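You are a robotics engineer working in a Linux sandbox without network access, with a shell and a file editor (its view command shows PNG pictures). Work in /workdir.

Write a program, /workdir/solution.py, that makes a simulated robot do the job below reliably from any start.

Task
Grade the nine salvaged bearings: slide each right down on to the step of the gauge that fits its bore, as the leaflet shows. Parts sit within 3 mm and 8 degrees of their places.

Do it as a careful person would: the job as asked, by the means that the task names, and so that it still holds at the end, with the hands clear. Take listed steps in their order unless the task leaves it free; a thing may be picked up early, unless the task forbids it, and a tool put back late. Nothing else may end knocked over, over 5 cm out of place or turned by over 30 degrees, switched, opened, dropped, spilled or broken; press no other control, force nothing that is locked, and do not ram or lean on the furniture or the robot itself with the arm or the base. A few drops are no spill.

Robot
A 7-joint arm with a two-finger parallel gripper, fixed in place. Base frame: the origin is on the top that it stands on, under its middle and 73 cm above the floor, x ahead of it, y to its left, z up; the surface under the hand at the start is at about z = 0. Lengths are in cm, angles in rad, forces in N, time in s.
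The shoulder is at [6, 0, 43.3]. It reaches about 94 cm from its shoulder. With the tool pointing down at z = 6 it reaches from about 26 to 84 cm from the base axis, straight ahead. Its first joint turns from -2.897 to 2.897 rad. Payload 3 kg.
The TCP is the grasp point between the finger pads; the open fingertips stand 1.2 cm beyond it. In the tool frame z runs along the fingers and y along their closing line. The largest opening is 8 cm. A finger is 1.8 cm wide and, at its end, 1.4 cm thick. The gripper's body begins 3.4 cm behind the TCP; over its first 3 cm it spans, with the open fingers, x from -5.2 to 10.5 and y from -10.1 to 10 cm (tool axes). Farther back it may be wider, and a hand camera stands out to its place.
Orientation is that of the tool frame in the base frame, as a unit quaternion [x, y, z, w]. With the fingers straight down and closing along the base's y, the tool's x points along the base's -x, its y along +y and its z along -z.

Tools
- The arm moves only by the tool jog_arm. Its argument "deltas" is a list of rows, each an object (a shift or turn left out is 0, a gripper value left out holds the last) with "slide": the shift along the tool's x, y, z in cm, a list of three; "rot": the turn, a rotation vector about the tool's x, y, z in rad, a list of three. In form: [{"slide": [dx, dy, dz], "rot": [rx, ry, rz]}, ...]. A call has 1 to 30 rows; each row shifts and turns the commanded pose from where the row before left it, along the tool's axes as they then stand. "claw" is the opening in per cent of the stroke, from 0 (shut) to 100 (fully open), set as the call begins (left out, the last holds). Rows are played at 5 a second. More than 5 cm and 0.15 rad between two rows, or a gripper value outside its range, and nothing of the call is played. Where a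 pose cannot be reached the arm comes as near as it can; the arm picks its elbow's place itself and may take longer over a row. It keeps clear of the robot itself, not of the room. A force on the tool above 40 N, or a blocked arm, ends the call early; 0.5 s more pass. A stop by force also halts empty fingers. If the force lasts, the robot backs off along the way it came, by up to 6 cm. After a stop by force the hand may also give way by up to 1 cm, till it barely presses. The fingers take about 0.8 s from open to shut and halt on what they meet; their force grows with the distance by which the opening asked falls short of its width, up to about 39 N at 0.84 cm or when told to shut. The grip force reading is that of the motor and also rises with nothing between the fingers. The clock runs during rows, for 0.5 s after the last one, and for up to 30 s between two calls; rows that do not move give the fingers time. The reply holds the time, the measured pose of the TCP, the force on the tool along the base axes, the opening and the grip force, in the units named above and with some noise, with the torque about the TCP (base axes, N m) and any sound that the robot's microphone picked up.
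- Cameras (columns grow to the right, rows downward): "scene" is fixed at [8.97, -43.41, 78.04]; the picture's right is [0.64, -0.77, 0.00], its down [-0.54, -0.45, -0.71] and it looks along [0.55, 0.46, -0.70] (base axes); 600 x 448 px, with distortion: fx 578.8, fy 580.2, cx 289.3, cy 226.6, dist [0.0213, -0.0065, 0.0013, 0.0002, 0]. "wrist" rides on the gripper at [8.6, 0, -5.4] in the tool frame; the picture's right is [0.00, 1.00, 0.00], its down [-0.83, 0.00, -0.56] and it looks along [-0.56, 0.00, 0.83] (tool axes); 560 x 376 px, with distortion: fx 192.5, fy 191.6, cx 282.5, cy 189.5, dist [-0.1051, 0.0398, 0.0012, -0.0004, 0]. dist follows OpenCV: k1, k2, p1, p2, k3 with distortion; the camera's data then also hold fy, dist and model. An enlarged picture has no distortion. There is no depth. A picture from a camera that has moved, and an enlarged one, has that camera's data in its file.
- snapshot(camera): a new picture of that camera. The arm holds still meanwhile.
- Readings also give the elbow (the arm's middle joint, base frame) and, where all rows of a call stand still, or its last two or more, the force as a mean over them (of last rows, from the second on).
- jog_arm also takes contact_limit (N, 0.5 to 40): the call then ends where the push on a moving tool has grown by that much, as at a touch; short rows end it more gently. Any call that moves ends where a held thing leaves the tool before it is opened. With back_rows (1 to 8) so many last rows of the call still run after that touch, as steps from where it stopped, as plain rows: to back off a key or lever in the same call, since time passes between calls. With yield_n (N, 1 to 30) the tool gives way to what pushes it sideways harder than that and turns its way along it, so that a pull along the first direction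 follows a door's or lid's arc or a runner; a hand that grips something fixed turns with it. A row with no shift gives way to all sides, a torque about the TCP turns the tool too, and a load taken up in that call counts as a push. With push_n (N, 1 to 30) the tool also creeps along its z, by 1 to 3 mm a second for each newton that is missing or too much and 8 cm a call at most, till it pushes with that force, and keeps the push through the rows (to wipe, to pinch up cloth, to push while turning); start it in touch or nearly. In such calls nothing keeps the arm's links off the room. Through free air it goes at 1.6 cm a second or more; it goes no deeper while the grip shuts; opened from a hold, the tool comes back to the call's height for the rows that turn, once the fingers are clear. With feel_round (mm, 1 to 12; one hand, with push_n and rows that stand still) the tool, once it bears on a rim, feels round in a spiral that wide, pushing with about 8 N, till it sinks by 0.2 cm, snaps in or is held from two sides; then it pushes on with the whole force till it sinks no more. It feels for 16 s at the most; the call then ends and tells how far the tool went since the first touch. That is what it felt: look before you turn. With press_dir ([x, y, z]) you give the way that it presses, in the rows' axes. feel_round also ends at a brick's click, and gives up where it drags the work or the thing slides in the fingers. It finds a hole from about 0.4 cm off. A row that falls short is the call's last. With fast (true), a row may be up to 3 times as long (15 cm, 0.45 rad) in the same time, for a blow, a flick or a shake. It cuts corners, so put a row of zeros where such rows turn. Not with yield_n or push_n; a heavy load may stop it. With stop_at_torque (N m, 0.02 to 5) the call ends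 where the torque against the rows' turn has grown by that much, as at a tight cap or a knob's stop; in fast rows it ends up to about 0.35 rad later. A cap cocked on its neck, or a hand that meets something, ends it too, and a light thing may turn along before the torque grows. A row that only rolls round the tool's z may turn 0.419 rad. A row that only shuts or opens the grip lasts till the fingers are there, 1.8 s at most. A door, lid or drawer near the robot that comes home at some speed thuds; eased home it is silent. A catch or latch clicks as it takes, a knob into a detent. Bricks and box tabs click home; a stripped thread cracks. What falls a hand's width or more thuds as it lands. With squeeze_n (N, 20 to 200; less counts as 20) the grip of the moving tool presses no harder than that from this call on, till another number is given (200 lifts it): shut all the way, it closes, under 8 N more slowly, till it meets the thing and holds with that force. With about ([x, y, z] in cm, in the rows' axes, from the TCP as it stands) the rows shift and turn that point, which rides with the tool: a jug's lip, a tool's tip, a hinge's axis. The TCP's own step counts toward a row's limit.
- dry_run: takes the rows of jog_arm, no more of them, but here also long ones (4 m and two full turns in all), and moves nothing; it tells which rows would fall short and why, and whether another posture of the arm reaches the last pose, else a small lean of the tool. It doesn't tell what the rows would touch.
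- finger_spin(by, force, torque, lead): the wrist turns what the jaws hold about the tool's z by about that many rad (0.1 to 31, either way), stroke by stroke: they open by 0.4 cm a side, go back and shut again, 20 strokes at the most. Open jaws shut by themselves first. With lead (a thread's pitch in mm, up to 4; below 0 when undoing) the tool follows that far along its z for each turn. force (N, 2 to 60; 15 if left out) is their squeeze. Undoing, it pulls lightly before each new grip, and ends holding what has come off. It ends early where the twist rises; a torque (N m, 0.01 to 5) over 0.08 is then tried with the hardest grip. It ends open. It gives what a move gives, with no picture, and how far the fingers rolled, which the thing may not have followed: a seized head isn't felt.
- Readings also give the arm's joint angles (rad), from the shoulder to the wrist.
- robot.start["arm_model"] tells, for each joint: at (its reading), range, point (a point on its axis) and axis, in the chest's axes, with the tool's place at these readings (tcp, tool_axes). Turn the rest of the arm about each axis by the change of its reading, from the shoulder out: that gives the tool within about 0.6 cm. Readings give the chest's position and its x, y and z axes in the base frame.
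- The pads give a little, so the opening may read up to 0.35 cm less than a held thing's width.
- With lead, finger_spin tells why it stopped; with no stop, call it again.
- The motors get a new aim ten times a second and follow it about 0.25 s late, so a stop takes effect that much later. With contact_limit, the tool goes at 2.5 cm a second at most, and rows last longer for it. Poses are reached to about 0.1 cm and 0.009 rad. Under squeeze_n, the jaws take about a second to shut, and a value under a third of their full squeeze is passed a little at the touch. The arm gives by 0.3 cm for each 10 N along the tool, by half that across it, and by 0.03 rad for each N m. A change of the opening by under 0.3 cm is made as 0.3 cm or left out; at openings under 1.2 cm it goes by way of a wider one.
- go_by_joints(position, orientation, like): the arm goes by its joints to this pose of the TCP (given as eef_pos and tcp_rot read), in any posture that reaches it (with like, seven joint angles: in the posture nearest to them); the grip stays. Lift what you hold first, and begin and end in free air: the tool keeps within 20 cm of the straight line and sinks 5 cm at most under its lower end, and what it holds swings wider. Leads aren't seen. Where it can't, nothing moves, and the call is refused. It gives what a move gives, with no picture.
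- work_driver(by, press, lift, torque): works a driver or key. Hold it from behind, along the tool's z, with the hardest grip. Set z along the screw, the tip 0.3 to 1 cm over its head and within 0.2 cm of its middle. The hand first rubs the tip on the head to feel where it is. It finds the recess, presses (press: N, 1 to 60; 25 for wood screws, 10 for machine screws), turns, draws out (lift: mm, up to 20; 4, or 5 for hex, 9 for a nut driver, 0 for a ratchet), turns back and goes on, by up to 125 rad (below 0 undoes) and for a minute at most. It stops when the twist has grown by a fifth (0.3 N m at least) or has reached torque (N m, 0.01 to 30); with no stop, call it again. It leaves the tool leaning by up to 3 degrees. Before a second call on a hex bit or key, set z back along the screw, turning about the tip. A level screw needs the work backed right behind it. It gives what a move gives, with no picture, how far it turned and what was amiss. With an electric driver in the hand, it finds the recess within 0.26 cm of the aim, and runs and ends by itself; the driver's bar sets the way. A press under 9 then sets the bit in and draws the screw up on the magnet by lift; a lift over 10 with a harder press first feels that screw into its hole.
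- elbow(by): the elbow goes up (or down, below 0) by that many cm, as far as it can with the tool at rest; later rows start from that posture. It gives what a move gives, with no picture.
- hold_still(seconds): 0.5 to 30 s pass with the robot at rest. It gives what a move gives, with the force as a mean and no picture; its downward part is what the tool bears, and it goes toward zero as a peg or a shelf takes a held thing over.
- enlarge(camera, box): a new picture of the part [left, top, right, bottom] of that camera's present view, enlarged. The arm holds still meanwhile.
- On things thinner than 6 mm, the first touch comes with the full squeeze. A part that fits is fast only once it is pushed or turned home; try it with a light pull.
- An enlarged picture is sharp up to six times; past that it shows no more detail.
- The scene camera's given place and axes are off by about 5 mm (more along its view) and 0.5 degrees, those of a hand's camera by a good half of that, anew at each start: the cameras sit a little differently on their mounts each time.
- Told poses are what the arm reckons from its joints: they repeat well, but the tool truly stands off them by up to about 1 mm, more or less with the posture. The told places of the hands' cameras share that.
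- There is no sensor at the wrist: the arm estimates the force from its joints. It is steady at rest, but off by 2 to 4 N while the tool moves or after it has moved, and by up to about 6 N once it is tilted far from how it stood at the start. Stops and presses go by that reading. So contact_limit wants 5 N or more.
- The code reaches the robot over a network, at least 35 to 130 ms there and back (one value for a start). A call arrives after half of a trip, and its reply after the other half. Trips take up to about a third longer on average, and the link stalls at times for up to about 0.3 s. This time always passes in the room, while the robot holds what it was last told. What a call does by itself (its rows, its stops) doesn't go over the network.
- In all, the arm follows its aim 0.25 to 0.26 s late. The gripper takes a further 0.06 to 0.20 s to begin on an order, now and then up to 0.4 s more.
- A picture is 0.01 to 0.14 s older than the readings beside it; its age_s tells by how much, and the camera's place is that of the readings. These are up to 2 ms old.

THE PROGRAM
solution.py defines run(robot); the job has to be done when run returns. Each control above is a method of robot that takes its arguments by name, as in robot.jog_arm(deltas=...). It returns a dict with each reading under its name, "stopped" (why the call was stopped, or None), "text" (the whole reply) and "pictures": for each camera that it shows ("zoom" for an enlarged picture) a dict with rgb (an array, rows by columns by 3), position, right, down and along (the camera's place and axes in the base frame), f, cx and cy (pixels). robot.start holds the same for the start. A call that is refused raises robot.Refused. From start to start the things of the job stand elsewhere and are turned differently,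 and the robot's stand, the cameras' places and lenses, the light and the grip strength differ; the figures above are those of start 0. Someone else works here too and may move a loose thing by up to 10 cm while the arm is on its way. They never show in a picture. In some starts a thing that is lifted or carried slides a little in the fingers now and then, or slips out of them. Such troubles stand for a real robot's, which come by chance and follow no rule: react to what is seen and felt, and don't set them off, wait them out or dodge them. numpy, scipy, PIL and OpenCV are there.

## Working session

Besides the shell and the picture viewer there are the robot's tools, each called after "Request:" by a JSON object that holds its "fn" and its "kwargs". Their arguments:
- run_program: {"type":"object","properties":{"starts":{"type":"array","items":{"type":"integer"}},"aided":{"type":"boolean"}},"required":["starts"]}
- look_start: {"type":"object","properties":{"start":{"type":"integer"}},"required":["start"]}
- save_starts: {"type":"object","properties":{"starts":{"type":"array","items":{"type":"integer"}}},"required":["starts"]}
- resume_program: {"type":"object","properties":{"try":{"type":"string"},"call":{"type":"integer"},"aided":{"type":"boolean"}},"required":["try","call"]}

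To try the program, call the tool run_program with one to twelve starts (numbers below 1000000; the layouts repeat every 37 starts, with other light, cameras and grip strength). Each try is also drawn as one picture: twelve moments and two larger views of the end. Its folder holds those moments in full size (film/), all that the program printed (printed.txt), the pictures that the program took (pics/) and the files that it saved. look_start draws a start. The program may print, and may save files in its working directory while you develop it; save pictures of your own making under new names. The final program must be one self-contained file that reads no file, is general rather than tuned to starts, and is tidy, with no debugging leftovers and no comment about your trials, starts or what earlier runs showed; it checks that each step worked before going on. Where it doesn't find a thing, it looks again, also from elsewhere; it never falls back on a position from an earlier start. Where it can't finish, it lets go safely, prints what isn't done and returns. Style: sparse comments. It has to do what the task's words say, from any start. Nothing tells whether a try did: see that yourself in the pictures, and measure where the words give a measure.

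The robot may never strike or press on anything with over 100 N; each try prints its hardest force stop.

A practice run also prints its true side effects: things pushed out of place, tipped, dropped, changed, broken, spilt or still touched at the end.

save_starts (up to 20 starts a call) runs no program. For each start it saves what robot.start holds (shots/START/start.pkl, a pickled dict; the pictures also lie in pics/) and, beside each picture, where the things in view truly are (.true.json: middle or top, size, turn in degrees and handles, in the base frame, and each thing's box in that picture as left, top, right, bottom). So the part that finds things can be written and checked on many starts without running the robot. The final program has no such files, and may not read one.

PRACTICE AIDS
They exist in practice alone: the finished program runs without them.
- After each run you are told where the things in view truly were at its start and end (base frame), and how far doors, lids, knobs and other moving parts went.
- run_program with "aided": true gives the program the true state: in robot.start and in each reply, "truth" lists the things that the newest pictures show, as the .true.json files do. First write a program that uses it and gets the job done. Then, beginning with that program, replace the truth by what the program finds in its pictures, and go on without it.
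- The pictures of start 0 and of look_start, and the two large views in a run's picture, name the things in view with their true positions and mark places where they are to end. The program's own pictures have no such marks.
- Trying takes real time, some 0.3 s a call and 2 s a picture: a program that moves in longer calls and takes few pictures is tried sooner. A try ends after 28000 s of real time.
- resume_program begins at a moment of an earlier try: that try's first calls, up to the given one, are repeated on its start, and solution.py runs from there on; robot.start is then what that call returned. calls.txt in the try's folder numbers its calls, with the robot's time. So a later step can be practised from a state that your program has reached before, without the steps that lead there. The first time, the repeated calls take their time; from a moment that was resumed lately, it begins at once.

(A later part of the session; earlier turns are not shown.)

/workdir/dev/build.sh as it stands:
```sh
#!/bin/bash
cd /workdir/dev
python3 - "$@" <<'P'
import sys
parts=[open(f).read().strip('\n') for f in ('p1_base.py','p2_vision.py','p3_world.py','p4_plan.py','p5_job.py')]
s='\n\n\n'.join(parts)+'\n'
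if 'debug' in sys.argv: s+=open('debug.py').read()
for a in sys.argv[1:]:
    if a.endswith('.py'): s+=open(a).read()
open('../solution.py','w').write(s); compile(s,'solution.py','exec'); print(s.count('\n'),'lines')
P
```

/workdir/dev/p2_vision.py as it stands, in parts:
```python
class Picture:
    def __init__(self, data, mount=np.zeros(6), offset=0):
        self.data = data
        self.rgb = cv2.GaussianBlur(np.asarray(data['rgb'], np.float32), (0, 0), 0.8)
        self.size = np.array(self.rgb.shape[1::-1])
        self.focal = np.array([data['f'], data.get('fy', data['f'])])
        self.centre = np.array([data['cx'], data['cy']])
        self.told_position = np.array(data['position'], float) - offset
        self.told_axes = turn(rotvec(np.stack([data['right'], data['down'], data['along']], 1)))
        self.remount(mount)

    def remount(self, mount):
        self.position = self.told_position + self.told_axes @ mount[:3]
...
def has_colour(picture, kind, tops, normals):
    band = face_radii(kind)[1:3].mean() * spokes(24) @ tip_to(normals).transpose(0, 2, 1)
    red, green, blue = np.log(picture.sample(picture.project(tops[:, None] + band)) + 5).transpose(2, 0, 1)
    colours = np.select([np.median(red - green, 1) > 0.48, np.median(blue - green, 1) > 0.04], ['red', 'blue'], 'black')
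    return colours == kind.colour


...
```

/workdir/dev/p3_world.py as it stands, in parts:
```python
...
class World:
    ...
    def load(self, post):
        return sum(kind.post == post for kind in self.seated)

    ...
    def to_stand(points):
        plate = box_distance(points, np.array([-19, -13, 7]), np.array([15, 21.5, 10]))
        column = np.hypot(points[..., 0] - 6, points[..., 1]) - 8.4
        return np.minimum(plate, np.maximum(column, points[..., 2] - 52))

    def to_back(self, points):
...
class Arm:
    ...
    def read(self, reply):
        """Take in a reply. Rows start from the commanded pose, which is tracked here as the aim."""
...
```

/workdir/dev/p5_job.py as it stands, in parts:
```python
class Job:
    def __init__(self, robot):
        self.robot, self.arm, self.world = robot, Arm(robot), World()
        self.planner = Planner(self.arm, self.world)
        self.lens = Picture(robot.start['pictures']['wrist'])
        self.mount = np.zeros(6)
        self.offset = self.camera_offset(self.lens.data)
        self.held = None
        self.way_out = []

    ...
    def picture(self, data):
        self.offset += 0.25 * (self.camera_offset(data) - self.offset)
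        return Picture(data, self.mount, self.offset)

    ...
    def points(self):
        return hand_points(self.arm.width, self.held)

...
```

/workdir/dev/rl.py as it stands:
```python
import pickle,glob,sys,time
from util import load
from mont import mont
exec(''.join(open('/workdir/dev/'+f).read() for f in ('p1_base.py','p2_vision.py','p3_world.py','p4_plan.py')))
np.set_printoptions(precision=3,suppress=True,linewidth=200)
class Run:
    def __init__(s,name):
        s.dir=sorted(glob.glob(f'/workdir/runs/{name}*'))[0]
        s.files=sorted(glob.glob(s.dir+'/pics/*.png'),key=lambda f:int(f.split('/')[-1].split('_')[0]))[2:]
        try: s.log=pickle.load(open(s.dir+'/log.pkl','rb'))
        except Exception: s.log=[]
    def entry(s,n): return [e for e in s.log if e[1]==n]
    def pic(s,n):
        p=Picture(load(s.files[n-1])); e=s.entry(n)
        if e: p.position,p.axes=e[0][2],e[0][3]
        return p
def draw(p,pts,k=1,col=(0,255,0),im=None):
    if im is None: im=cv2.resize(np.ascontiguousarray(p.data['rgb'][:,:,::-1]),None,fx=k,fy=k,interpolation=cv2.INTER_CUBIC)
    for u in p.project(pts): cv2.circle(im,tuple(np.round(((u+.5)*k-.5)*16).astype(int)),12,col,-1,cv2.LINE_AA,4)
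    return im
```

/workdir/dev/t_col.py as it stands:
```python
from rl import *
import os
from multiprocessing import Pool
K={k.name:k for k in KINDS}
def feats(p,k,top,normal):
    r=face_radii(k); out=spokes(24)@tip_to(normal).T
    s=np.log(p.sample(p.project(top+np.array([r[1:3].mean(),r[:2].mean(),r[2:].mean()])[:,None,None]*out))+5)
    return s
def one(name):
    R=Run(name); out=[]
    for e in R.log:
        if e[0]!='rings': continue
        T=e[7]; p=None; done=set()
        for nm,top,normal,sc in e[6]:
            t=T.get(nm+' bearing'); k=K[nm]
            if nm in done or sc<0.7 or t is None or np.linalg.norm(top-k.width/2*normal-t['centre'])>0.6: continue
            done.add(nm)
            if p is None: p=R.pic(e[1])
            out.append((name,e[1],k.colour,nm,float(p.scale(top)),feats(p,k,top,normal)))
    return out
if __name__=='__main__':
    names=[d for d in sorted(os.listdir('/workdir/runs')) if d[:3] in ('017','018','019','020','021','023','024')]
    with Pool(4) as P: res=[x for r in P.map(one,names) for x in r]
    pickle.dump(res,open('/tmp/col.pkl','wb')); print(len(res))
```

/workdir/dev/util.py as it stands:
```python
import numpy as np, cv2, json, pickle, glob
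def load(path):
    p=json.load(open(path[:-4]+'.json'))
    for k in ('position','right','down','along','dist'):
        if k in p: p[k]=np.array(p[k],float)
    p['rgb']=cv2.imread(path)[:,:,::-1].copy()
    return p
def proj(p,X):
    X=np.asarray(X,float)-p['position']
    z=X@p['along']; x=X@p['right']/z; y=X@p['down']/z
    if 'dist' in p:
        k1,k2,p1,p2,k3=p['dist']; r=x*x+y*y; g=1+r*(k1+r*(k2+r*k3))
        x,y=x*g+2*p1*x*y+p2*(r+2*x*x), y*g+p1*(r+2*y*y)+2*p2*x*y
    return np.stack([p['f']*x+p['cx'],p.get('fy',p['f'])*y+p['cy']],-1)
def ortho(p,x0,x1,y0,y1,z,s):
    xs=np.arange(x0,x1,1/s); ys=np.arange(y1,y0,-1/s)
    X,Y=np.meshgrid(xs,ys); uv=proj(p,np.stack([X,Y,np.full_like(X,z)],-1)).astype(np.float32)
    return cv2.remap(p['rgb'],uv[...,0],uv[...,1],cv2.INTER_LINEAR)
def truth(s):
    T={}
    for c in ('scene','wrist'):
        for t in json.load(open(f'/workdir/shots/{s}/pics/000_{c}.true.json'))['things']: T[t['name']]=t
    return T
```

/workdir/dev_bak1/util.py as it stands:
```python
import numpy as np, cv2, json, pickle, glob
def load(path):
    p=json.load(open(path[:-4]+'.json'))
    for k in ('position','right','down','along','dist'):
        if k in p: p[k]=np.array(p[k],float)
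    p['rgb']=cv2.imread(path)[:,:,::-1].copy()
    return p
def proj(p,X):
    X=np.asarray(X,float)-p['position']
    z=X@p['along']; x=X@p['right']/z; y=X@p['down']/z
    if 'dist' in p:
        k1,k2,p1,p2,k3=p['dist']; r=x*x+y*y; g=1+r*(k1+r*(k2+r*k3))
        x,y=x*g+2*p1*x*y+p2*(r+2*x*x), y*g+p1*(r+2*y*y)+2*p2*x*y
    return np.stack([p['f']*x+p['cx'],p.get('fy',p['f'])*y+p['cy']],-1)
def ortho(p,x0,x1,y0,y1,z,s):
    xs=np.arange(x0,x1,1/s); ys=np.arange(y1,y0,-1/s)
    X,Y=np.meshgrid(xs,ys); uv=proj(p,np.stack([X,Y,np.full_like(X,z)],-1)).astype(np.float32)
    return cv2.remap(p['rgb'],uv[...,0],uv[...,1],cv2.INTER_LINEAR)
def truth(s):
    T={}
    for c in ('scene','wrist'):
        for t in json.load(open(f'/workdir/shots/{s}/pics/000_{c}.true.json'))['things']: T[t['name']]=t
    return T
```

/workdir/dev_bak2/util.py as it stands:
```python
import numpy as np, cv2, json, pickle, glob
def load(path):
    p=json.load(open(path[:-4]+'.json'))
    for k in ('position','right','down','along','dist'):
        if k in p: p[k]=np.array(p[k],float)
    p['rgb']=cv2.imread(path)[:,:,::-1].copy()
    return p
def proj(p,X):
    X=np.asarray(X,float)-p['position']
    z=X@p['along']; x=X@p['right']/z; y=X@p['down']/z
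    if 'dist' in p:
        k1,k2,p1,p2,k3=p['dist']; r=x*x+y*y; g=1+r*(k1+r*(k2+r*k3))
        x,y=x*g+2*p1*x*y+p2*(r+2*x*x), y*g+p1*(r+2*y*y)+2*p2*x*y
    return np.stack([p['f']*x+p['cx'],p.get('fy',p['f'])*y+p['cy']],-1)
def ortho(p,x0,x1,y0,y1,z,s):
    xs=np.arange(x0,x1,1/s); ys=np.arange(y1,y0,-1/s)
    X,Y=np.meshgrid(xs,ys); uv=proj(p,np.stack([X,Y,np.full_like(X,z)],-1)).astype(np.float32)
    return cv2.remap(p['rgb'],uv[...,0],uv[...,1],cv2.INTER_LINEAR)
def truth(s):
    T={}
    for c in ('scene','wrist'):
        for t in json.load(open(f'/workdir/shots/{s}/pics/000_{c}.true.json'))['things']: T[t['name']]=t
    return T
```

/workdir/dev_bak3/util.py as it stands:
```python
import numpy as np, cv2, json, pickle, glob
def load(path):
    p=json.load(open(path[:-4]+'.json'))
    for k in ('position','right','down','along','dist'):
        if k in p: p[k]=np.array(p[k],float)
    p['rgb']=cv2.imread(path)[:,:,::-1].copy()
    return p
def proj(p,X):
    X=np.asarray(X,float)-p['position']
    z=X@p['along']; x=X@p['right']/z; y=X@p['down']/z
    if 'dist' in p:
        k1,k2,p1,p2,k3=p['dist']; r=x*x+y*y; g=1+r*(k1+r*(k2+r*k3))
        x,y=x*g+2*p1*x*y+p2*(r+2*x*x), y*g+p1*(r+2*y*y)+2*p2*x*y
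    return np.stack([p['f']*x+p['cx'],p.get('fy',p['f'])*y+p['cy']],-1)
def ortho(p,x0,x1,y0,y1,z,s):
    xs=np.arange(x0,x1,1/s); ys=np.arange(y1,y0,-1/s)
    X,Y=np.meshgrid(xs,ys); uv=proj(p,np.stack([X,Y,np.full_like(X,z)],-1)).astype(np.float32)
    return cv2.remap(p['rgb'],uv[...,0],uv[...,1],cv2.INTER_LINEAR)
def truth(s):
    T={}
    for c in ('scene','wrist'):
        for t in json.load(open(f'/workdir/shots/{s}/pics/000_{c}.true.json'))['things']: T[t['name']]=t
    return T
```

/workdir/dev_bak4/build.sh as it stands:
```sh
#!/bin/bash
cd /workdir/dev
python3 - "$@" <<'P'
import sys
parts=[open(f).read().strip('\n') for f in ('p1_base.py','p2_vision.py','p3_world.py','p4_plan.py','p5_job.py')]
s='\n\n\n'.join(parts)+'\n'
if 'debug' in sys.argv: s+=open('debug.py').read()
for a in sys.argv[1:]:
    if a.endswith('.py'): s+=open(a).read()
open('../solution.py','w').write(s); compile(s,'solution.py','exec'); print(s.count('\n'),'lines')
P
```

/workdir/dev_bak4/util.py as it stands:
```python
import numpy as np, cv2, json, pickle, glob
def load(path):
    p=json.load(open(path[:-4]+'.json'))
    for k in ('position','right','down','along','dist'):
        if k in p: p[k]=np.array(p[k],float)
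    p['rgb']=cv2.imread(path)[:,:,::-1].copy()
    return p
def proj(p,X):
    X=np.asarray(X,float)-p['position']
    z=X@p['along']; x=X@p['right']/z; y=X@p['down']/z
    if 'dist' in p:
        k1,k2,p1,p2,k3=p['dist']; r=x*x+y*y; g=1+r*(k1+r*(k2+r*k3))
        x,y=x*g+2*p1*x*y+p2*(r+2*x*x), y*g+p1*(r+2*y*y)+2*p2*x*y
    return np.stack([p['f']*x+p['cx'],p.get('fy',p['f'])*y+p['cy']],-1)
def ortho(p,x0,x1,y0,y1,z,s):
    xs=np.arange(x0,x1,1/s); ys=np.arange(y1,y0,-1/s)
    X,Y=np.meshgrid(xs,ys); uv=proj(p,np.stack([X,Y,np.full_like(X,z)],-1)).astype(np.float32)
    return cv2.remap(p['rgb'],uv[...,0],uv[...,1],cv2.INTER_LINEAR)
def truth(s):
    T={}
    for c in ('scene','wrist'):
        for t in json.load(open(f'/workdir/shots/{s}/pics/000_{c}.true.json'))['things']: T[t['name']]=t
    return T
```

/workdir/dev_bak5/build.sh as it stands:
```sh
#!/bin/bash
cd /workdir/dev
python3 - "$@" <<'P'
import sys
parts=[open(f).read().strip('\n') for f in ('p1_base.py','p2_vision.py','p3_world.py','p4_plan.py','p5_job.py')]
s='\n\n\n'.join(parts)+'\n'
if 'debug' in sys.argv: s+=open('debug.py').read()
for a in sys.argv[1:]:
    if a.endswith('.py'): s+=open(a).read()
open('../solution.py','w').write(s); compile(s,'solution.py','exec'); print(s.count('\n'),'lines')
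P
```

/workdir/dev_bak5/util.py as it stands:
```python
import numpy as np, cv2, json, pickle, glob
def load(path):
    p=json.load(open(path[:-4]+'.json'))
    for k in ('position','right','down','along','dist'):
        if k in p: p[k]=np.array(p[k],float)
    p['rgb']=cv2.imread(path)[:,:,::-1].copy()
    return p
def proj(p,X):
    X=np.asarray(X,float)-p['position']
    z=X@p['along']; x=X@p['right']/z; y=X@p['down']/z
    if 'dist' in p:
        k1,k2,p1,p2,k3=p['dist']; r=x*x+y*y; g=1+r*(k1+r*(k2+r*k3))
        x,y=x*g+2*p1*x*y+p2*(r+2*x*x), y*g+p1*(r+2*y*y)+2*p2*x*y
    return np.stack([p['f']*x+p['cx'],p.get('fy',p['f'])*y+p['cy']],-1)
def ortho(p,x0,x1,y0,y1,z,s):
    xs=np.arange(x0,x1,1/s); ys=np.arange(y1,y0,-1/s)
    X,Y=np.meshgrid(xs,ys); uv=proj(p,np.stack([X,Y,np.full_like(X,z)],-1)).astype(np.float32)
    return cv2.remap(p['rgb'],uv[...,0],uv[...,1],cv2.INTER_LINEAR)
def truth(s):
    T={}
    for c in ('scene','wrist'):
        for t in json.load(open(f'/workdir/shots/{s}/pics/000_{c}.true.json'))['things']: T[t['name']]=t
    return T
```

```bash
cd /workdir/dev; cat > t_col2.py <<'E'
import pickle,numpy as np,cv2,glob
res=pickle.load(open('/tmp/col.pkl','rb'))
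W={}
def white(run):
    if run not in W:
        im=cv2.imread(f'/workdir/runs/{run}/pics/000_wrist.png')[:,:,::-1].astype(np.float32)
        W[run]=np.log(np.median(im[355:374,60:500].reshape(-1,3),0)+5)
    return W[run]
def ch(x): return np.stack([x[...,0]-x[...,1],x[...,2]-x[...,1]],-1)
rules={'abs':lambda r:np.median(ch(r[5][0]),0),
 'white':lambda r:np.median(ch(r[5][0]),0)-ch(white(r[0])),
 'steel both':lambda r:np.median(ch(r[5][0]),0)-np.median(ch(r[5][1:]).reshape(-1,2),0),
 'steel outer':lambda r:np.median(ch(r[5][0]-r[5][1]),0),
 'steel inner':lambda r:np.median(ch(r[5][0]-r[5][2]),0)}
for n,f in rules.items():
    print(n)
    for c in ('black','red','blue'):
        A=np.array([f(r) for r in res if r[2]==c])
        print('  ',c,'r-g',np.percentile(A[:,0],[0,1,50,99,100]).round(2),'b-g',np.percentile(A[:,1],[0,1,50,99,100]).round(2),'b-r',np.percentile(A[:,1]-A[:,0],[0,1,50,99,100]).round(2))
E
python3 t_col2.py
```

```text
abs
   black r-g [0.11 0.13 0.2  0.32 0.46] b-g [-0.55 -0.25 -0.16 -0.1  -0.09] b-r [-1.   -0.56 -0.36 -0.25 -0.22]
   red r-g [0.56 0.67 1.01 1.26 1.36] b-g [-0.62 -0.47 -0.27 -0.17 -0.14] b-r [-1.86 -1.73 -1.28 -0.87 -0.73]
   blue r-g [-0.44 -0.35 -0.16  0.02  0.06] b-g [0.14 0.19 0.35 0.45 0.47] b-r [0.09 0.18 0.51 0.79 0.84]
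white
   black r-g [-0.08 -0.06 -0.    0.09  0.25] b-g [-0.41 -0.05  0.04  0.08  0.09] b-r [-0.66 -0.13  0.04  0.13  0.17]
   red r-g [0.34 0.46 0.81 1.04 1.1 ] b-g [-0.41 -0.26 -0.07  0.02  0.06] b-r [-1.42 -1.3  -0.88 -0.45 -0.28]
   blue r-g [-0.64 -0.56 -0.37 -0.21 -0.17] b-g [0.37 0.39 0.55 0.64 0.67] b-r [0.56 0.59 0.92 1.2  1.24]
steel both
   black r-g [-0.02  0.    0.04  0.17  0.21] b-g [-0.16 -0.13  0.01  0.05  0.11] b-r [-0.35 -0.3  -0.04  0.04  0.12]
   red r-g [0.43 0.54 0.8  1.05 1.11] b-g [-0.28 -0.23 -0.1  -0.04 -0.01] b-r [-1.35 -1.27 -0.89 -0.65 -0.43]
   blue r-g [-0.62 -0.52 -0.33 -0.02  0.04] b-g [0.17 0.23 0.51 0.63 0.77] b-r [0.15 0.24 0.83 1.15 1.29]
steel outer
   black r-g [-0.02 -0.    0.04  0.17  0.2 ] b-g [-0.16 -0.12  0.01  0.05  0.09] b-r [-0.35 -0.29 -0.04  0.05  0.1 ]
   red r-g [0.43 0.54 0.8  1.05 1.11] b-g [-0.26 -0.23 -0.1  -0.05 -0.  ] b-r [-1.35 -1.27 -0.89 -0.64 -0.43]
   blue r-g [-0.64 -0.54 -0.33 -0.02  0.04] b-g [0.18 0.23 0.51 0.64 0.74] b-r [0.16 0.25 0.83 1.16 1.32]
steel inner
   black r-g [-0.02  0.    0.04  0.17  0.21] b-g [-0.18 -0.14  0.01  0.05  0.1 ] b-r [-0.34 -0.3  -0.04  0.05  0.11]
   red r-g [0.42 0.53 0.79 1.05 1.11] b-g [-0.26 -0.22 -0.1  -0.04 -0.01] b-r [-1.34 -1.27 -0.88 -0.65 -0.43]
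   blue r-g [-0.62 -0.53 -0.33 -0.01  0.04] b-g [0.17 0.22 0.51 0.63 0.77] b-r [0.13 0.23 0.83 1.15 1.27]
```

```bash
cd /workdir/dev; python3 - <<'E'
def rep(f,pairs):
    s=open(f).read()
    for a,b in pairs:
        assert s.count(a)==1,(f,a)
        s=s.replace(a,b)
    open(f,'w').write(s)
rep('p2_vision.py',[("""class Picture:
    def __init__(self, data, mount=np.zeros(6), offset=0):
        self.data = data
        self.rgb = cv2.GaussianBlur(np.asarray(data['rgb'], np.float32), (0, 0), 0.8)
""",'''def colour_cast(rgb):
    """The tint of the gripper's white body, which fills the bottom of the wrist camera's picture."""
    white = np.median(np.asarray(rgb)[-10:, 180:-180], axis=(0, 1)) + 1
    return white / white[1]


class Picture:
    def __init__(self, data, mount=np.zeros(6), offset=0, cast=1):
        self.data = data
        self.rgb = cv2.GaussianBlur((np.asarray(data['rgb']) / cast).astype(np.float32), (0, 0), 0.8)
'''),
("np.median(red - green, 1) > 0.48, np.median(blue - green, 1) > 0.04]","np.median(red - green, 1) > 0.28, np.median(blue - green, 1) > 0.23]")])
rep('p5_job.py',[("""        self.mount = np.zeros(6)
""","""        self.mount, self.cast = np.zeros(6), colour_cast(self.lens.data['rgb'])
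"""),("return Picture(data, self.mount, self.offset)","return Picture(data, self.mount, self.offset, self.cast)")])
rep('rl.py',[("p=Picture(load(s.files[n-1])); e=s.entry(n)","p=Picture(load(s.files[n-1]),cast=colour_cast(load(s.dir+'/pics/000_wrist.png')['rgb'])); e=s.entry(n)")])
E
python3 - <<'E'
import cv2,glob,numpy as np
R=[]
for f in glob.glob('/workdir/shots/*/pics/000_wrist.png'):
    im=cv2.imread(f)[:,:,::-1].astype(np.float32); b=im[-10:,180:-180]; c=np.median(b,(0,1))
    g=cv2.blur(im[:,270:290,1].mean(1,keepdims=True),(1,3))[:,0]
    R.append((f.split('/')[3],c[1],np.log(c[0]/c[1]),np.log(c[2]/c[1]),b[...,1].std()/c[1],np.std(np.log((b[...,0]+5)/(b[...,2]+5)))))
A=np.array([r[1:] for r in R])
for i,n in enumerate(['G','rg','bg','rel std','chroma std']):
    o=A[:,i].argsort(); print(n,[(R[j][0],round(float(A[j,i]),2)) for j in list(o[:4])+[o[len(o)//2]]+list(o[-4:])])
E
timeout 500 python3 t_col.py; python3 t_col2.py | head -4
grep -n -i "stop\|force" ../runs/026_start114/calls.txt | head; cat ../runs/026_start114/printed.txt
```

```text
G [('2055', 62.0), ('2100', 63.0), ('2125', 67.0), ('2016', 69.0), ('26', 104.0), ('2155', 161.0), ('2015', 164.0), ('2186', 170.0), ('1016', 178.0)]
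rg [('113', -0.33), ('2153', -0.02), ('2194', 0.07), ('2014', 0.08), ('3', 0.21), ('22', 0.3), ('1005', 0.3), ('2180', 0.3), ('1012', 0.31)]
bg [('2119', -0.35), ('2180', -0.33), ('21', -0.31), ('2104', -0.3), ('8', -0.2), ('2051', -0.09), ('27', -0.09), ('2153', -0.03), ('113', 0.1)]
rel std [('2163', 0.01), ('2071', 0.01), ('31', 0.01), ('13', 0.01), ('2131', 0.04), ('2087', 0.17), ('2119', 0.22), ('2180', 0.25), ('28', 0.33)]
chroma std [('2190', 0.01), ('2037', 0.01), ('15', 0.01), ('2163', 0.01), ('29', 0.02), ('2087', 0.13), ('2180', 0.16), ('2119', 0.16), ('28', 0.24)]
3467
abs
   black r-g [-0.08 -0.06  0.01  0.13  0.29] b-g [-0.45 -0.09  0.02  0.09  0.1 ] b-r [-0.74 -0.21  0.01  0.14  0.17]
   red r-g [0.33 0.45 0.8  1.04 1.1 ] b-g [-0.46 -0.3  -0.09  0.02  0.06] b-r [-1.47 -1.35 -0.89 -0.43 -0.28]
   blue r-g [-0.61 -0.54 -0.36 -0.19 -0.13] b-g [0.37 0.39 0.54 0.64 0.68] b-r [0.54 0.58 0.9  1.18 1.22]
medium black bearing: no clear way for the arm
medium black bearing: it has to be laid flat first
All nine bearings are seated.
```

View /workdir/runs/026_start114/film.png

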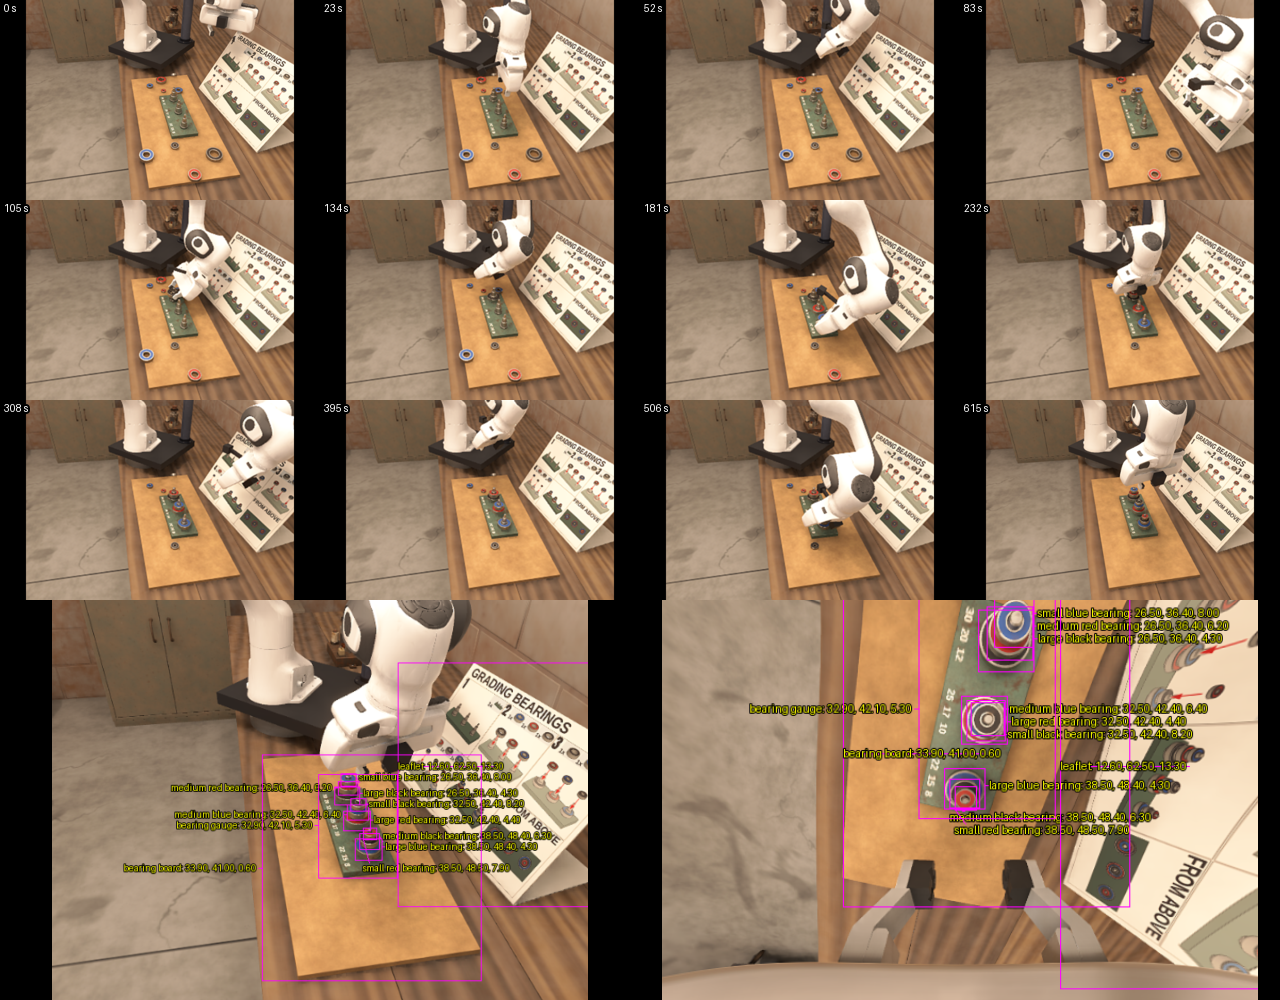

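```bash
cd /workdir/runs/026_start114; ls film; awk '$2>255 && $2<510' calls.txt | tr '\n' ';' | sed 's/jog_arm/J/g; s/dry_run/D/g; s/enlarge/E/g'; echo; python3 - <<'E'
import cv2,glob,numpy as np,json
f=sorted(glob.glob('film/*.png'))
ims=[cv2.imread(x) for x in f]; print([i.shape for i in ims][:3])
sel=[ims[i] for i in (0,8,9)]
cv2.imwrite('/tmp/v.png',np.hstack([cv2.resize(i[:260,120:480],None,fx=1.6,fy=1.6) for i in sel]))
for x in sorted(glob.glob('pics/*.json'),key=lambda f:int(f.split('/')[-1].split('_')[0])):
    n=int(x.split('/')[-1].split('_')[0])
    if 165<n<260: d=json.load(open(x)); print(n,np.round(d['position'],1),np.round(d['along'],2))
E
```

```text
00_0s.png
01_23s.png
02_52s.png
03_83s.png
04_105s.png
05_134s.png
06_181s.png
07_232s.png
08_308s.png
09_395s.png
10_506s.png
11_615s.png
124 255.1 s D;125 258.2 s J;126 258.3 s E;127 260.3 s J;128 260.4 s E;129 263.4 s J;130 267.8 s J;131 269.9 s J;132 271.3 s J;133 271.4 s E;134 285.0 s D;135 286.5 s J;136 286.6 s E;137 290.9 s D;138 291.9 s J;139 292.1 s E;140 297.2 s D;141 299.0 s J;142 299.1 s E;143 307.7 s D;144 309.7 s J;145 309.8 s E;146 314.2 s D;147 316.6 s J;148 316.8 s E;149 319.7 s D;150 322.0 s J;151 322.1 s E;152 323.8 s D;153 326.4 s J;154 326.6 s E;155 329.9 s D;156 332.1 s J;157 332.2 s E;158 339.6 s D;159 342.4 s J;160 342.5 s E;161 349.8 s E;162 353.0 s D;163 357.0 s J;164 357.2 s E;165 362.4 s D;166 364.2 s J;167 364.4 s E;168 371.0 s D;169 374.5 s J;170 374.6 s E;171 375.9 s D;172 378.3 s J;173 378.4 s E;174 380.3 s D;175 387.1 s J;176 388.4 s J;177 388.5 s E;178 389.6 s D;179 395.0 s J;180 395.1 s E;181 396.3 s E;182 408.8 s D;183 410.4 s J;184 410.5 s E;185 414.6 s J;186 416.7 s J;187 418.9 s J;188 420.1 s J;189 421.7 s J;190 451.8 s D;191 455.7 s J;192 456.8 s elbow;193 461.2 s J;194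 463.1 s J;195 465.1 s J;196 466.3 s J;197 466.9 s D;198 471.6 s J;199 471.7 s E;200 479.6 s D;201 481.4 s J;202 481.6 s E;203 485.6 s J;204 487.7 s J;205 489.9 s J;206 490.9 s J;207 492.6 s J;208 492.7 s E;209 494.1 s D;210 497.1 s J;211 497.2 s E;212 498.9 s J;213 499.0 s E;214 501.6 s J;215 506.0 s J;216 508.1 s J;217 509.5 s J;218 509.6 s E;
[(400, 640, 3), (400, 640, 3), (400, 640, 3)]
168 [33.6 43.4 28.9] [-0.   -0.01 -1.  ]
171 [34.8 42.4 28.9] [-0.   -0.01 -1.  ]
174 [23.1 53.8 29. ] [-0.01 -0.01 -1.  ]
178 [44.9 53.9 28.9] [ 0.   -0.02 -1.  ]
181 [23.6 31.  28.9] [-0.   -0.01 -1.  ]
184 [46.9 30.4 28.8] [-0.01 -0.01 -1.  ]
188 [35.7 63.4 29. ] [-0.01  0.   -1.  ]
191 [48.7 41.9 24. ] [-0.27 -0.   -0.96]
194 [24.4 50.4 26.2] [ 0.35 -0.35 -0.87]
195 [24.4 50.4 26.2] [ 0.35 -0.35 -0.87]
199 [26.9 31.6 26.2] [ 0.24  0.42 -0.87]
202 [12.2 42.2 29. ] [-0.01 -0.01 -1.  ]
206 [58.3 40.3 28.9] [-0.01 -0.   -1.  ]
209 [35.6 19.  28.8] [-0.01 -0.   -1.  ]
213 [54.7 61.5 28.8] [-0.18 -0.17 -0.97]
217 [11.7 19.9 29. ] [-0.   -0.01 -1.  ]
218 [11.7 19.9 29. ] [-0.   -0.01 -1.  ]
221 [ 5.4 26.9 18.3] [ 0.08 -0.21 -0.97]
238 [36.6 29.3 29. ] [-0.01 -0.01 -1.  ]
242 [31.3 27.2 20. ] [-0.01 -0.   -1.  ]
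248 [31.4 27.2 20.1] [-0.02 -0.   -1.  ]
251 [38.6 48.3 22. ] [-0.01 -0.01 -1.  ]
253 [36.6 44.8 20.7] [-0.01 -0.01 -1.  ]
259 [36.5 44.8 22.1] [-0.   -0.01 -1.  ]
```

View /tmp/v.png

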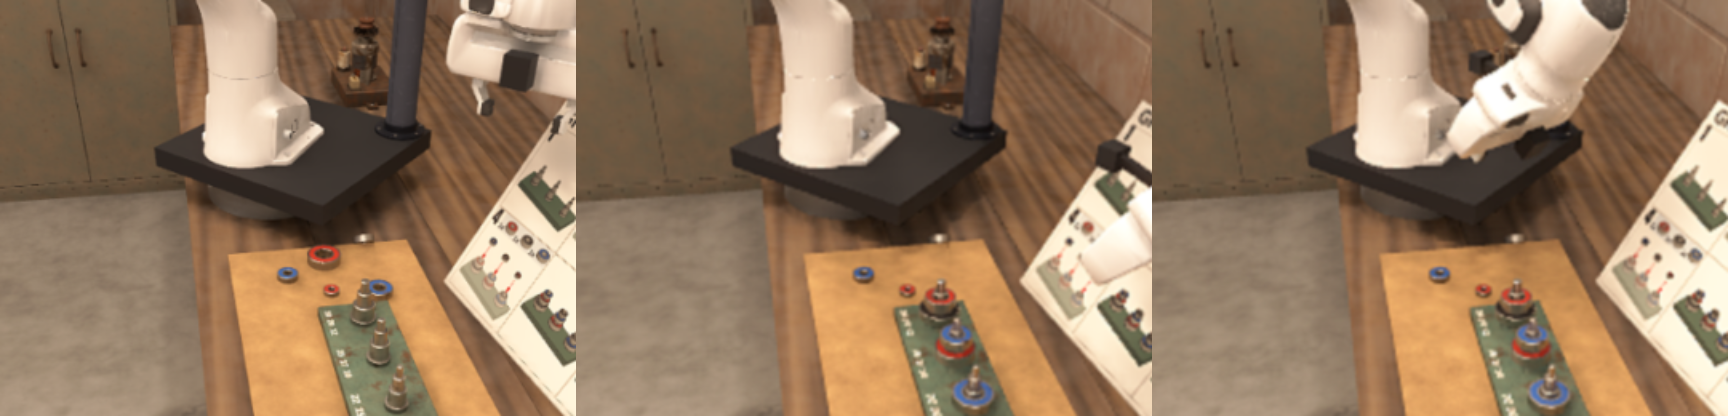

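```bash
cd /workdir; cat > solution.py <<'E'
def run(robot):
    print(robot.start.get('stopped'), robot.start['text'][:900])
E
```

```text
(no output)
```

Request:
{"fn": "resume_program", "kwargs": {"try": "026_start114", "call": 187}}

```text
start 114: the program ran to its end; ended at 419 s after 0 calls; force stops 0; side effects: bg is still touched; picture: runs/038_start114/film.png
truly, at the start (base frame, cm): large black bearing middle [43.3, 63.0, 1.9], turned -87.0 degrees; medium red bearing middle [54.4, 61.5, 1.8], turned 174.0 degrees; small blue bearing middle [22.5, 20.8, 1.7], turned -98.0 degrees; large red bearing middle [15.6, 22.6, 2.0], turned 45.0 degrees; medium blue bearing middle [18.0, 33.9, 1.8], turned 54.0 degrees; small black bearing middle [47.6, 50.2, 1.7], turned 137.0 degrees; large blue bearing middle [57.1, 44.9, 1.9], turned 112.0 degrees; medium black bearing middle [6.8, 24.4, 1.5], turned -19.0 degrees; small red bearing middle [21.9, 28.3, 1.6], turned 45.0 degrees; leaflet middle [12.6, 62.5, 13.3], turned 55.0 degrees; bearing gauge middle [32.9, 42.1, 5.3], turned 45.0 degrees; bearing board middle [33.9, 41.0, 0.6], turned 45.0 degrees
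truly, at the end (base frame, cm): large black bearing middle [26.5, 36.4, 4.3], turned -117.0 degrees; medium red bearing middle [26.5, 36.4, 6.2], turned 8.0 degrees; small blue bearing middle [22.5, 20.8, 1.7], turned -98.0 degrees; large red bearing middle [32.5, 42.4, 4.4], turned 45.0 degrees; medium blue bearing middle [32.5, 42.4, 6.4], turned 53.0 degrees; small black bearing middle [47.6, 50.2, 1.7], turned 137.0 degrees; large blue bearing middle [38.5, 48.4, 4.3], turned 82.0 degrees; medium black bearing middle [6.8, 24.3, 1.5], turned -18.0 degrees; small red bearing middle [21.9, 28.3, 1.6], turned 45.0 degrees; bearing gauge middle [32.9, 42.1, 5.3], turned 45.0 degrees; bearing board middle [33.9, 41.0, 0.6], turned 45.0 degrees; leaflet middle [12.6, 62.5, 13.3], turned 55.0 degrees
None time_s: 418.9
eef_pos: [6.77, 24.68, 2.58]
tcp_rot: [-0.539, 0.749, -0.283, -0.261]
force: [1.0, -1.3, 1.9]
mean force: [1.13, -1.22, 1.82]
ft_torque: [0.25, 0.01, -0.23]
width: 3.49
grasp_force: 33.5
joint angles: [1.557, 0.702, -0.028, 2.485, 0.11, 0.749, 0.169]
elbow: [6.6, 26.69, 62.11]
joints allow a turn about the tool's z of: [0.349, -1.745]
chest position: [-0.01, -0.02, 43.31]
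chest axes: [[1.0, 0.0, 0.0], [0.0, 1.0, 0.0], [0.0, 0.0, 1.0]]
```

Request:
{"fn": "resume_program", "kwargs": {"try": "026_start114", "call": 193}}

```text
start 114: the program ran to its end; ended at 461 s after 0 calls; force stops 0; side effects: bg is still touched; picture: runs/039_start114/film.png
truly, at the start (base frame, cm): large black bearing middle [43.3, 63.0, 1.9], turned -87.0 degrees; medium red bearing middle [54.4, 61.5, 1.8], turned 174.0 degrees; small blue bearing middle [22.5, 20.8, 1.7], turned -98.0 degrees; large red bearing middle [15.6, 22.6, 2.0], turned 45.0 degrees; medium blue bearing middle [18.0, 33.9, 1.8], turned 54.0 degrees; small black bearing middle [47.6, 50.2, 1.7], turned 137.0 degrees; large blue bearing middle [57.1, 44.9, 1.9], turned 112.0 degrees; medium black bearing middle [6.8, 24.4, 1.5], turned -19.0 degrees; small red bearing middle [21.9, 28.3, 1.6], turned 45.0 degrees; leaflet middle [12.6, 62.5, 13.3], turned 55.0 degrees; bearing gauge middle [32.9, 42.1, 5.3], turned 45.0 degrees; bearing board middle [33.9, 41.0, 0.6], turned 45.0 degrees
truly, at the end (base frame, cm): large black bearing middle [26.5, 36.4, 4.2], turned -117.0 degrees; medium red bearing middle [26.5, 36.4, 6.2], turned 8.0 degrees; large red bearing middle [32.5, 42.4, 4.3], turned 45.0 degrees; medium blue bearing middle [32.5, 42.4, 6.4], turned 53.0 degrees; small black bearing middle [47.6, 50.2, 1.7], turned 137.0 degrees; large blue bearing middle [38.5, 48.4, 4.3], turned 82.0 degrees; medium black bearing middle [35.4, 28.2, 2.7], turned 76.0 degrees; bearing board middle [33.9, 41.0, 0.6], turned 45.0 degrees; bearing gauge middle [32.9, 42.1, 5.3], turned 45.0 degrees; leaflet middle [12.6, 62.5, 13.3], turned 55.0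 degrees
None time_s: 461.1
eef_pos: [35.03, 28.32, 3.75]
tcp_rot: [0.918, -0.121, 0.375, 0.042]
force: [2.2, -1.2, 3.0]
ft_torque: [0.14, 0.58, -0.04]
width: 3.46
grasp_force: 34.0
joint angles: [1.354, 0.733, -0.358, 2.391, -1.82, 0.532, 0.035]
elbow: [14.59, 25.69, 61.58]
joints allow a turn about the tool's z of: [2.094, -3.665]
chest position: [-0.01, -0.02, 43.31]
chest axes: [[1.0, 0.0, -0.0001], [0.0, 1.0, 0.0001], [0.0001, -0.0001, 1.0]]
```

Request:
{"fn": "resume_program", "kwargs": {"try": "026_start114", "call": 176}}

```text
start 114: the program ran to its end; ended at 388 s after 0 calls; force stops 0; side effects: none; picture: runs/040_start114/film.png
truly, at the start (base frame, cm): large black bearing middle [43.3, 63.0, 1.9], turned -87.0 degrees; medium red bearing middle [54.4, 61.5, 1.8], turned 174.0 degrees; small blue bearing middle [22.5, 20.8, 1.7], turned -98.0 degrees; large red bearing middle [15.6, 22.6, 2.0], turned 45.0 degrees; medium blue bearing middle [18.0, 33.9, 1.8], turned 54.0 degrees; small black bearing middle [47.6, 50.2, 1.7], turned 137.0 degrees; large blue bearing middle [57.1, 44.9, 1.9], turned 112.0 degrees; medium black bearing middle [6.8, 24.4, 1.5], turned -19.0 degrees; small red bearing middle [21.9, 28.3, 1.6], turned 45.0 degrees; leaflet middle [12.6, 62.5, 13.3], turned 55.0 degrees; bearing gauge middle [32.9, 42.1, 5.3], turned 45.0 degrees; bearing board middle [33.9, 41.0, 0.6], turned 45.0 degrees
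truly, at the end (base frame, cm): small blue bearing middle [22.5, 20.8, 1.7], turned -98.0 degrees; large red bearing middle [32.5, 42.4, 4.4], turned 45.0 degrees; medium blue bearing middle [32.5, 42.4, 6.4], turned 53.0 degrees; small black bearing middle [47.6, 50.2, 1.7], turned 137.0 degrees; large blue bearing middle [38.5, 48.4, 4.3], turned 82.0 degrees; bearing gauge middle [32.9, 42.1, 5.3], turned 45.0 degrees; bearing board middle [33.9, 41.0, 0.6], turned 45.0 degrees; leaflet middle [12.6, 62.5, 13.3], turned 55.0 degrees
None time_s: 388.4
eef_pos: [50.2, 57.2, 20.84]
tcp_rot: [0.911, 0.375, 0.158, -0.069]
force: [1.2, -2.4, -0.2]
ft_torque: [0.24, 0.17, 0.08]
width: 5.11
grasp_force: 0.0
joint angles: [0.611, 0.735, 0.312, 1.742, -0.576, 0.394, -2.611]
elbow: [26.69, 17.59, 61.48]
joints allow a turn about the tool's z of: [5.76, -1.222]
chest position: [-0.01, -0.02, 43.31]
chest axes: [[1.0, 0.0, 0.0], [0.0, 1.0, 0.0], [0.0, 0.0, 1.0]]
```

```bash
cd /workdir/dev; python3 - <<'E'
from util import *
import numpy as np
cands=[]
for s in list(range(37))+list(range(2001,2060)):
    try: p=load(f'/workdir/shots/{s}/pics/000_scene.png')
    except Exception: continue
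    u=proj(p,[[-15,17,10],[-15,17,30],[-15,17,50]]); ok=((u>10)&(u<[590,438])).all(1)
    if ok[0] and (np.array([-15,17,10])-p['position'])@p['along']>0: cands.append((ok.sum(),s))
cands.sort(reverse=True); print(cands[:30])
ims=[]
for _,s in cands[:6]:
    p=load(f'/workdir/shots/{s}/pics/000_scene.png'); im=np.ascontiguousarray(p['rgb'][:,:,::-1])
    im=cv2.resize(im,None,fx=2,fy=2)
    for a,b in [([-19,-13,10],[15,-13,10]),([15,-13,10],[15,21.5,10]),([15,21.5,10],[-19,21.5,10]),([-19,21.5,10],[-19,-13,10]),([-15,17,10],[-15,17,60])]:
        u=(2*proj(p,[a,b])).astype(int); cv2.line(im,tuple(u[0]),tuple(u[1]),(0,255,0),1)
    c=(2*proj(p,[-10,12,15])).astype(int); x=np.clip(c[0]-280,0,1200-560); y=np.clip(c[1]-250,0,896-420)
    im=im[y:y+420,x:x+560].copy(); cv2.putText(im,str(s),(5,20),0,0.6,(255,255,0),2); ims.append(im)
cv2.imwrite('/tmp/v.png',np.vstack([np.hstack(ims[i:i+3]) for i in (0,3)]))
E
```

```text
[(np.int64(2), 2058), (np.int64(2), 2049), (np.int64(2), 2036), (np.int64(2), 2021), (np.int64(2), 2016), (np.int64(2), 2014), (np.int64(2), 2009), (np.int64(2), 35), (np.int64(2), 28), (np.int64(2), 27), (np.int64(2), 25), (np.int64(2), 21), (np.int64(2), 13), (np.int64(2), 7), (np.int64(2), 2), (np.int64(1), 2057), (np.int64(1), 2056), (np.int64(1), 2053), (np.int64(1), 2052), (np.int64(1), 2051), (np.int64(1), 2050), (np.int64(1), 2048), (np.int64(1), 2047), (np.int64(1), 2046), (np.int64(1), 2045), (np.int64(1), 2042), (np.int64(1), 2041), (np.int64(1), 2039), (np.int64(1), 2038), (np.int64(1), 2037)]
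```

View /tmp/v.png

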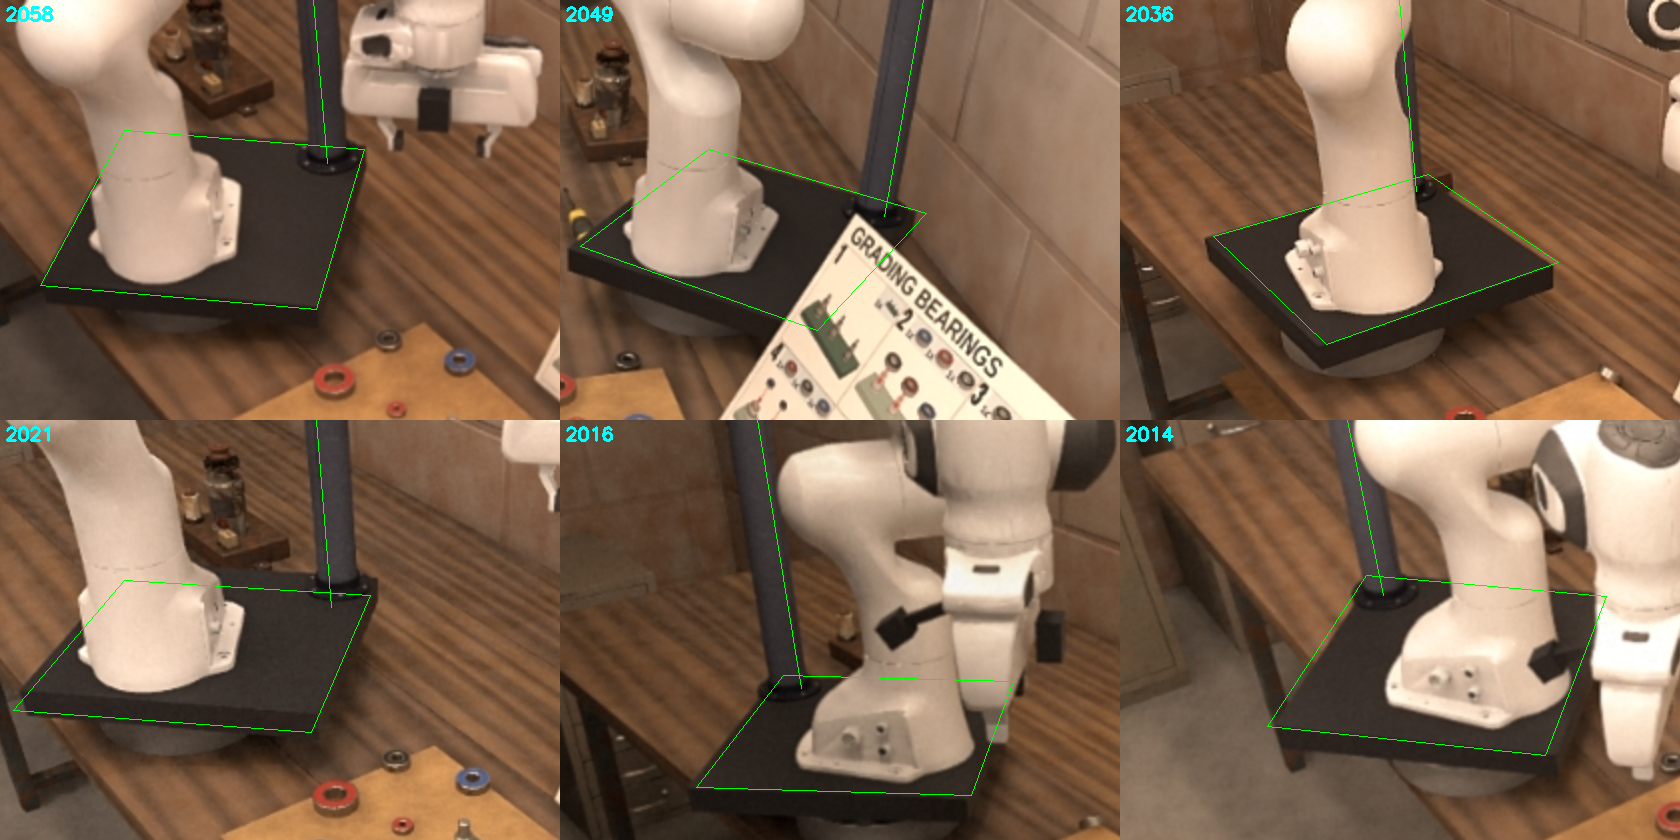

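```bash
cd /workdir/dev; python3 - <<'E'
def rep(f,pairs):
    s=open(f).read()
    for a,b in pairs:
        assert s.count(a)==1,(f,a)
        s=s.replace(a,b)
    open(f,'w').write(s)
rep('p3_world.py',[("""        return np.minimum(plate, np.maximum(column, points[..., 2] - 52))
""","""        pole = np.hypot(points[..., 0] + 15, points[..., 1] - 17) - 3
        return np.minimum(np.minimum(plate, pole), np.maximum(column, points[..., 2] - 52))
""")])
E
./build.sh debug
```

```text
1461 lines
```

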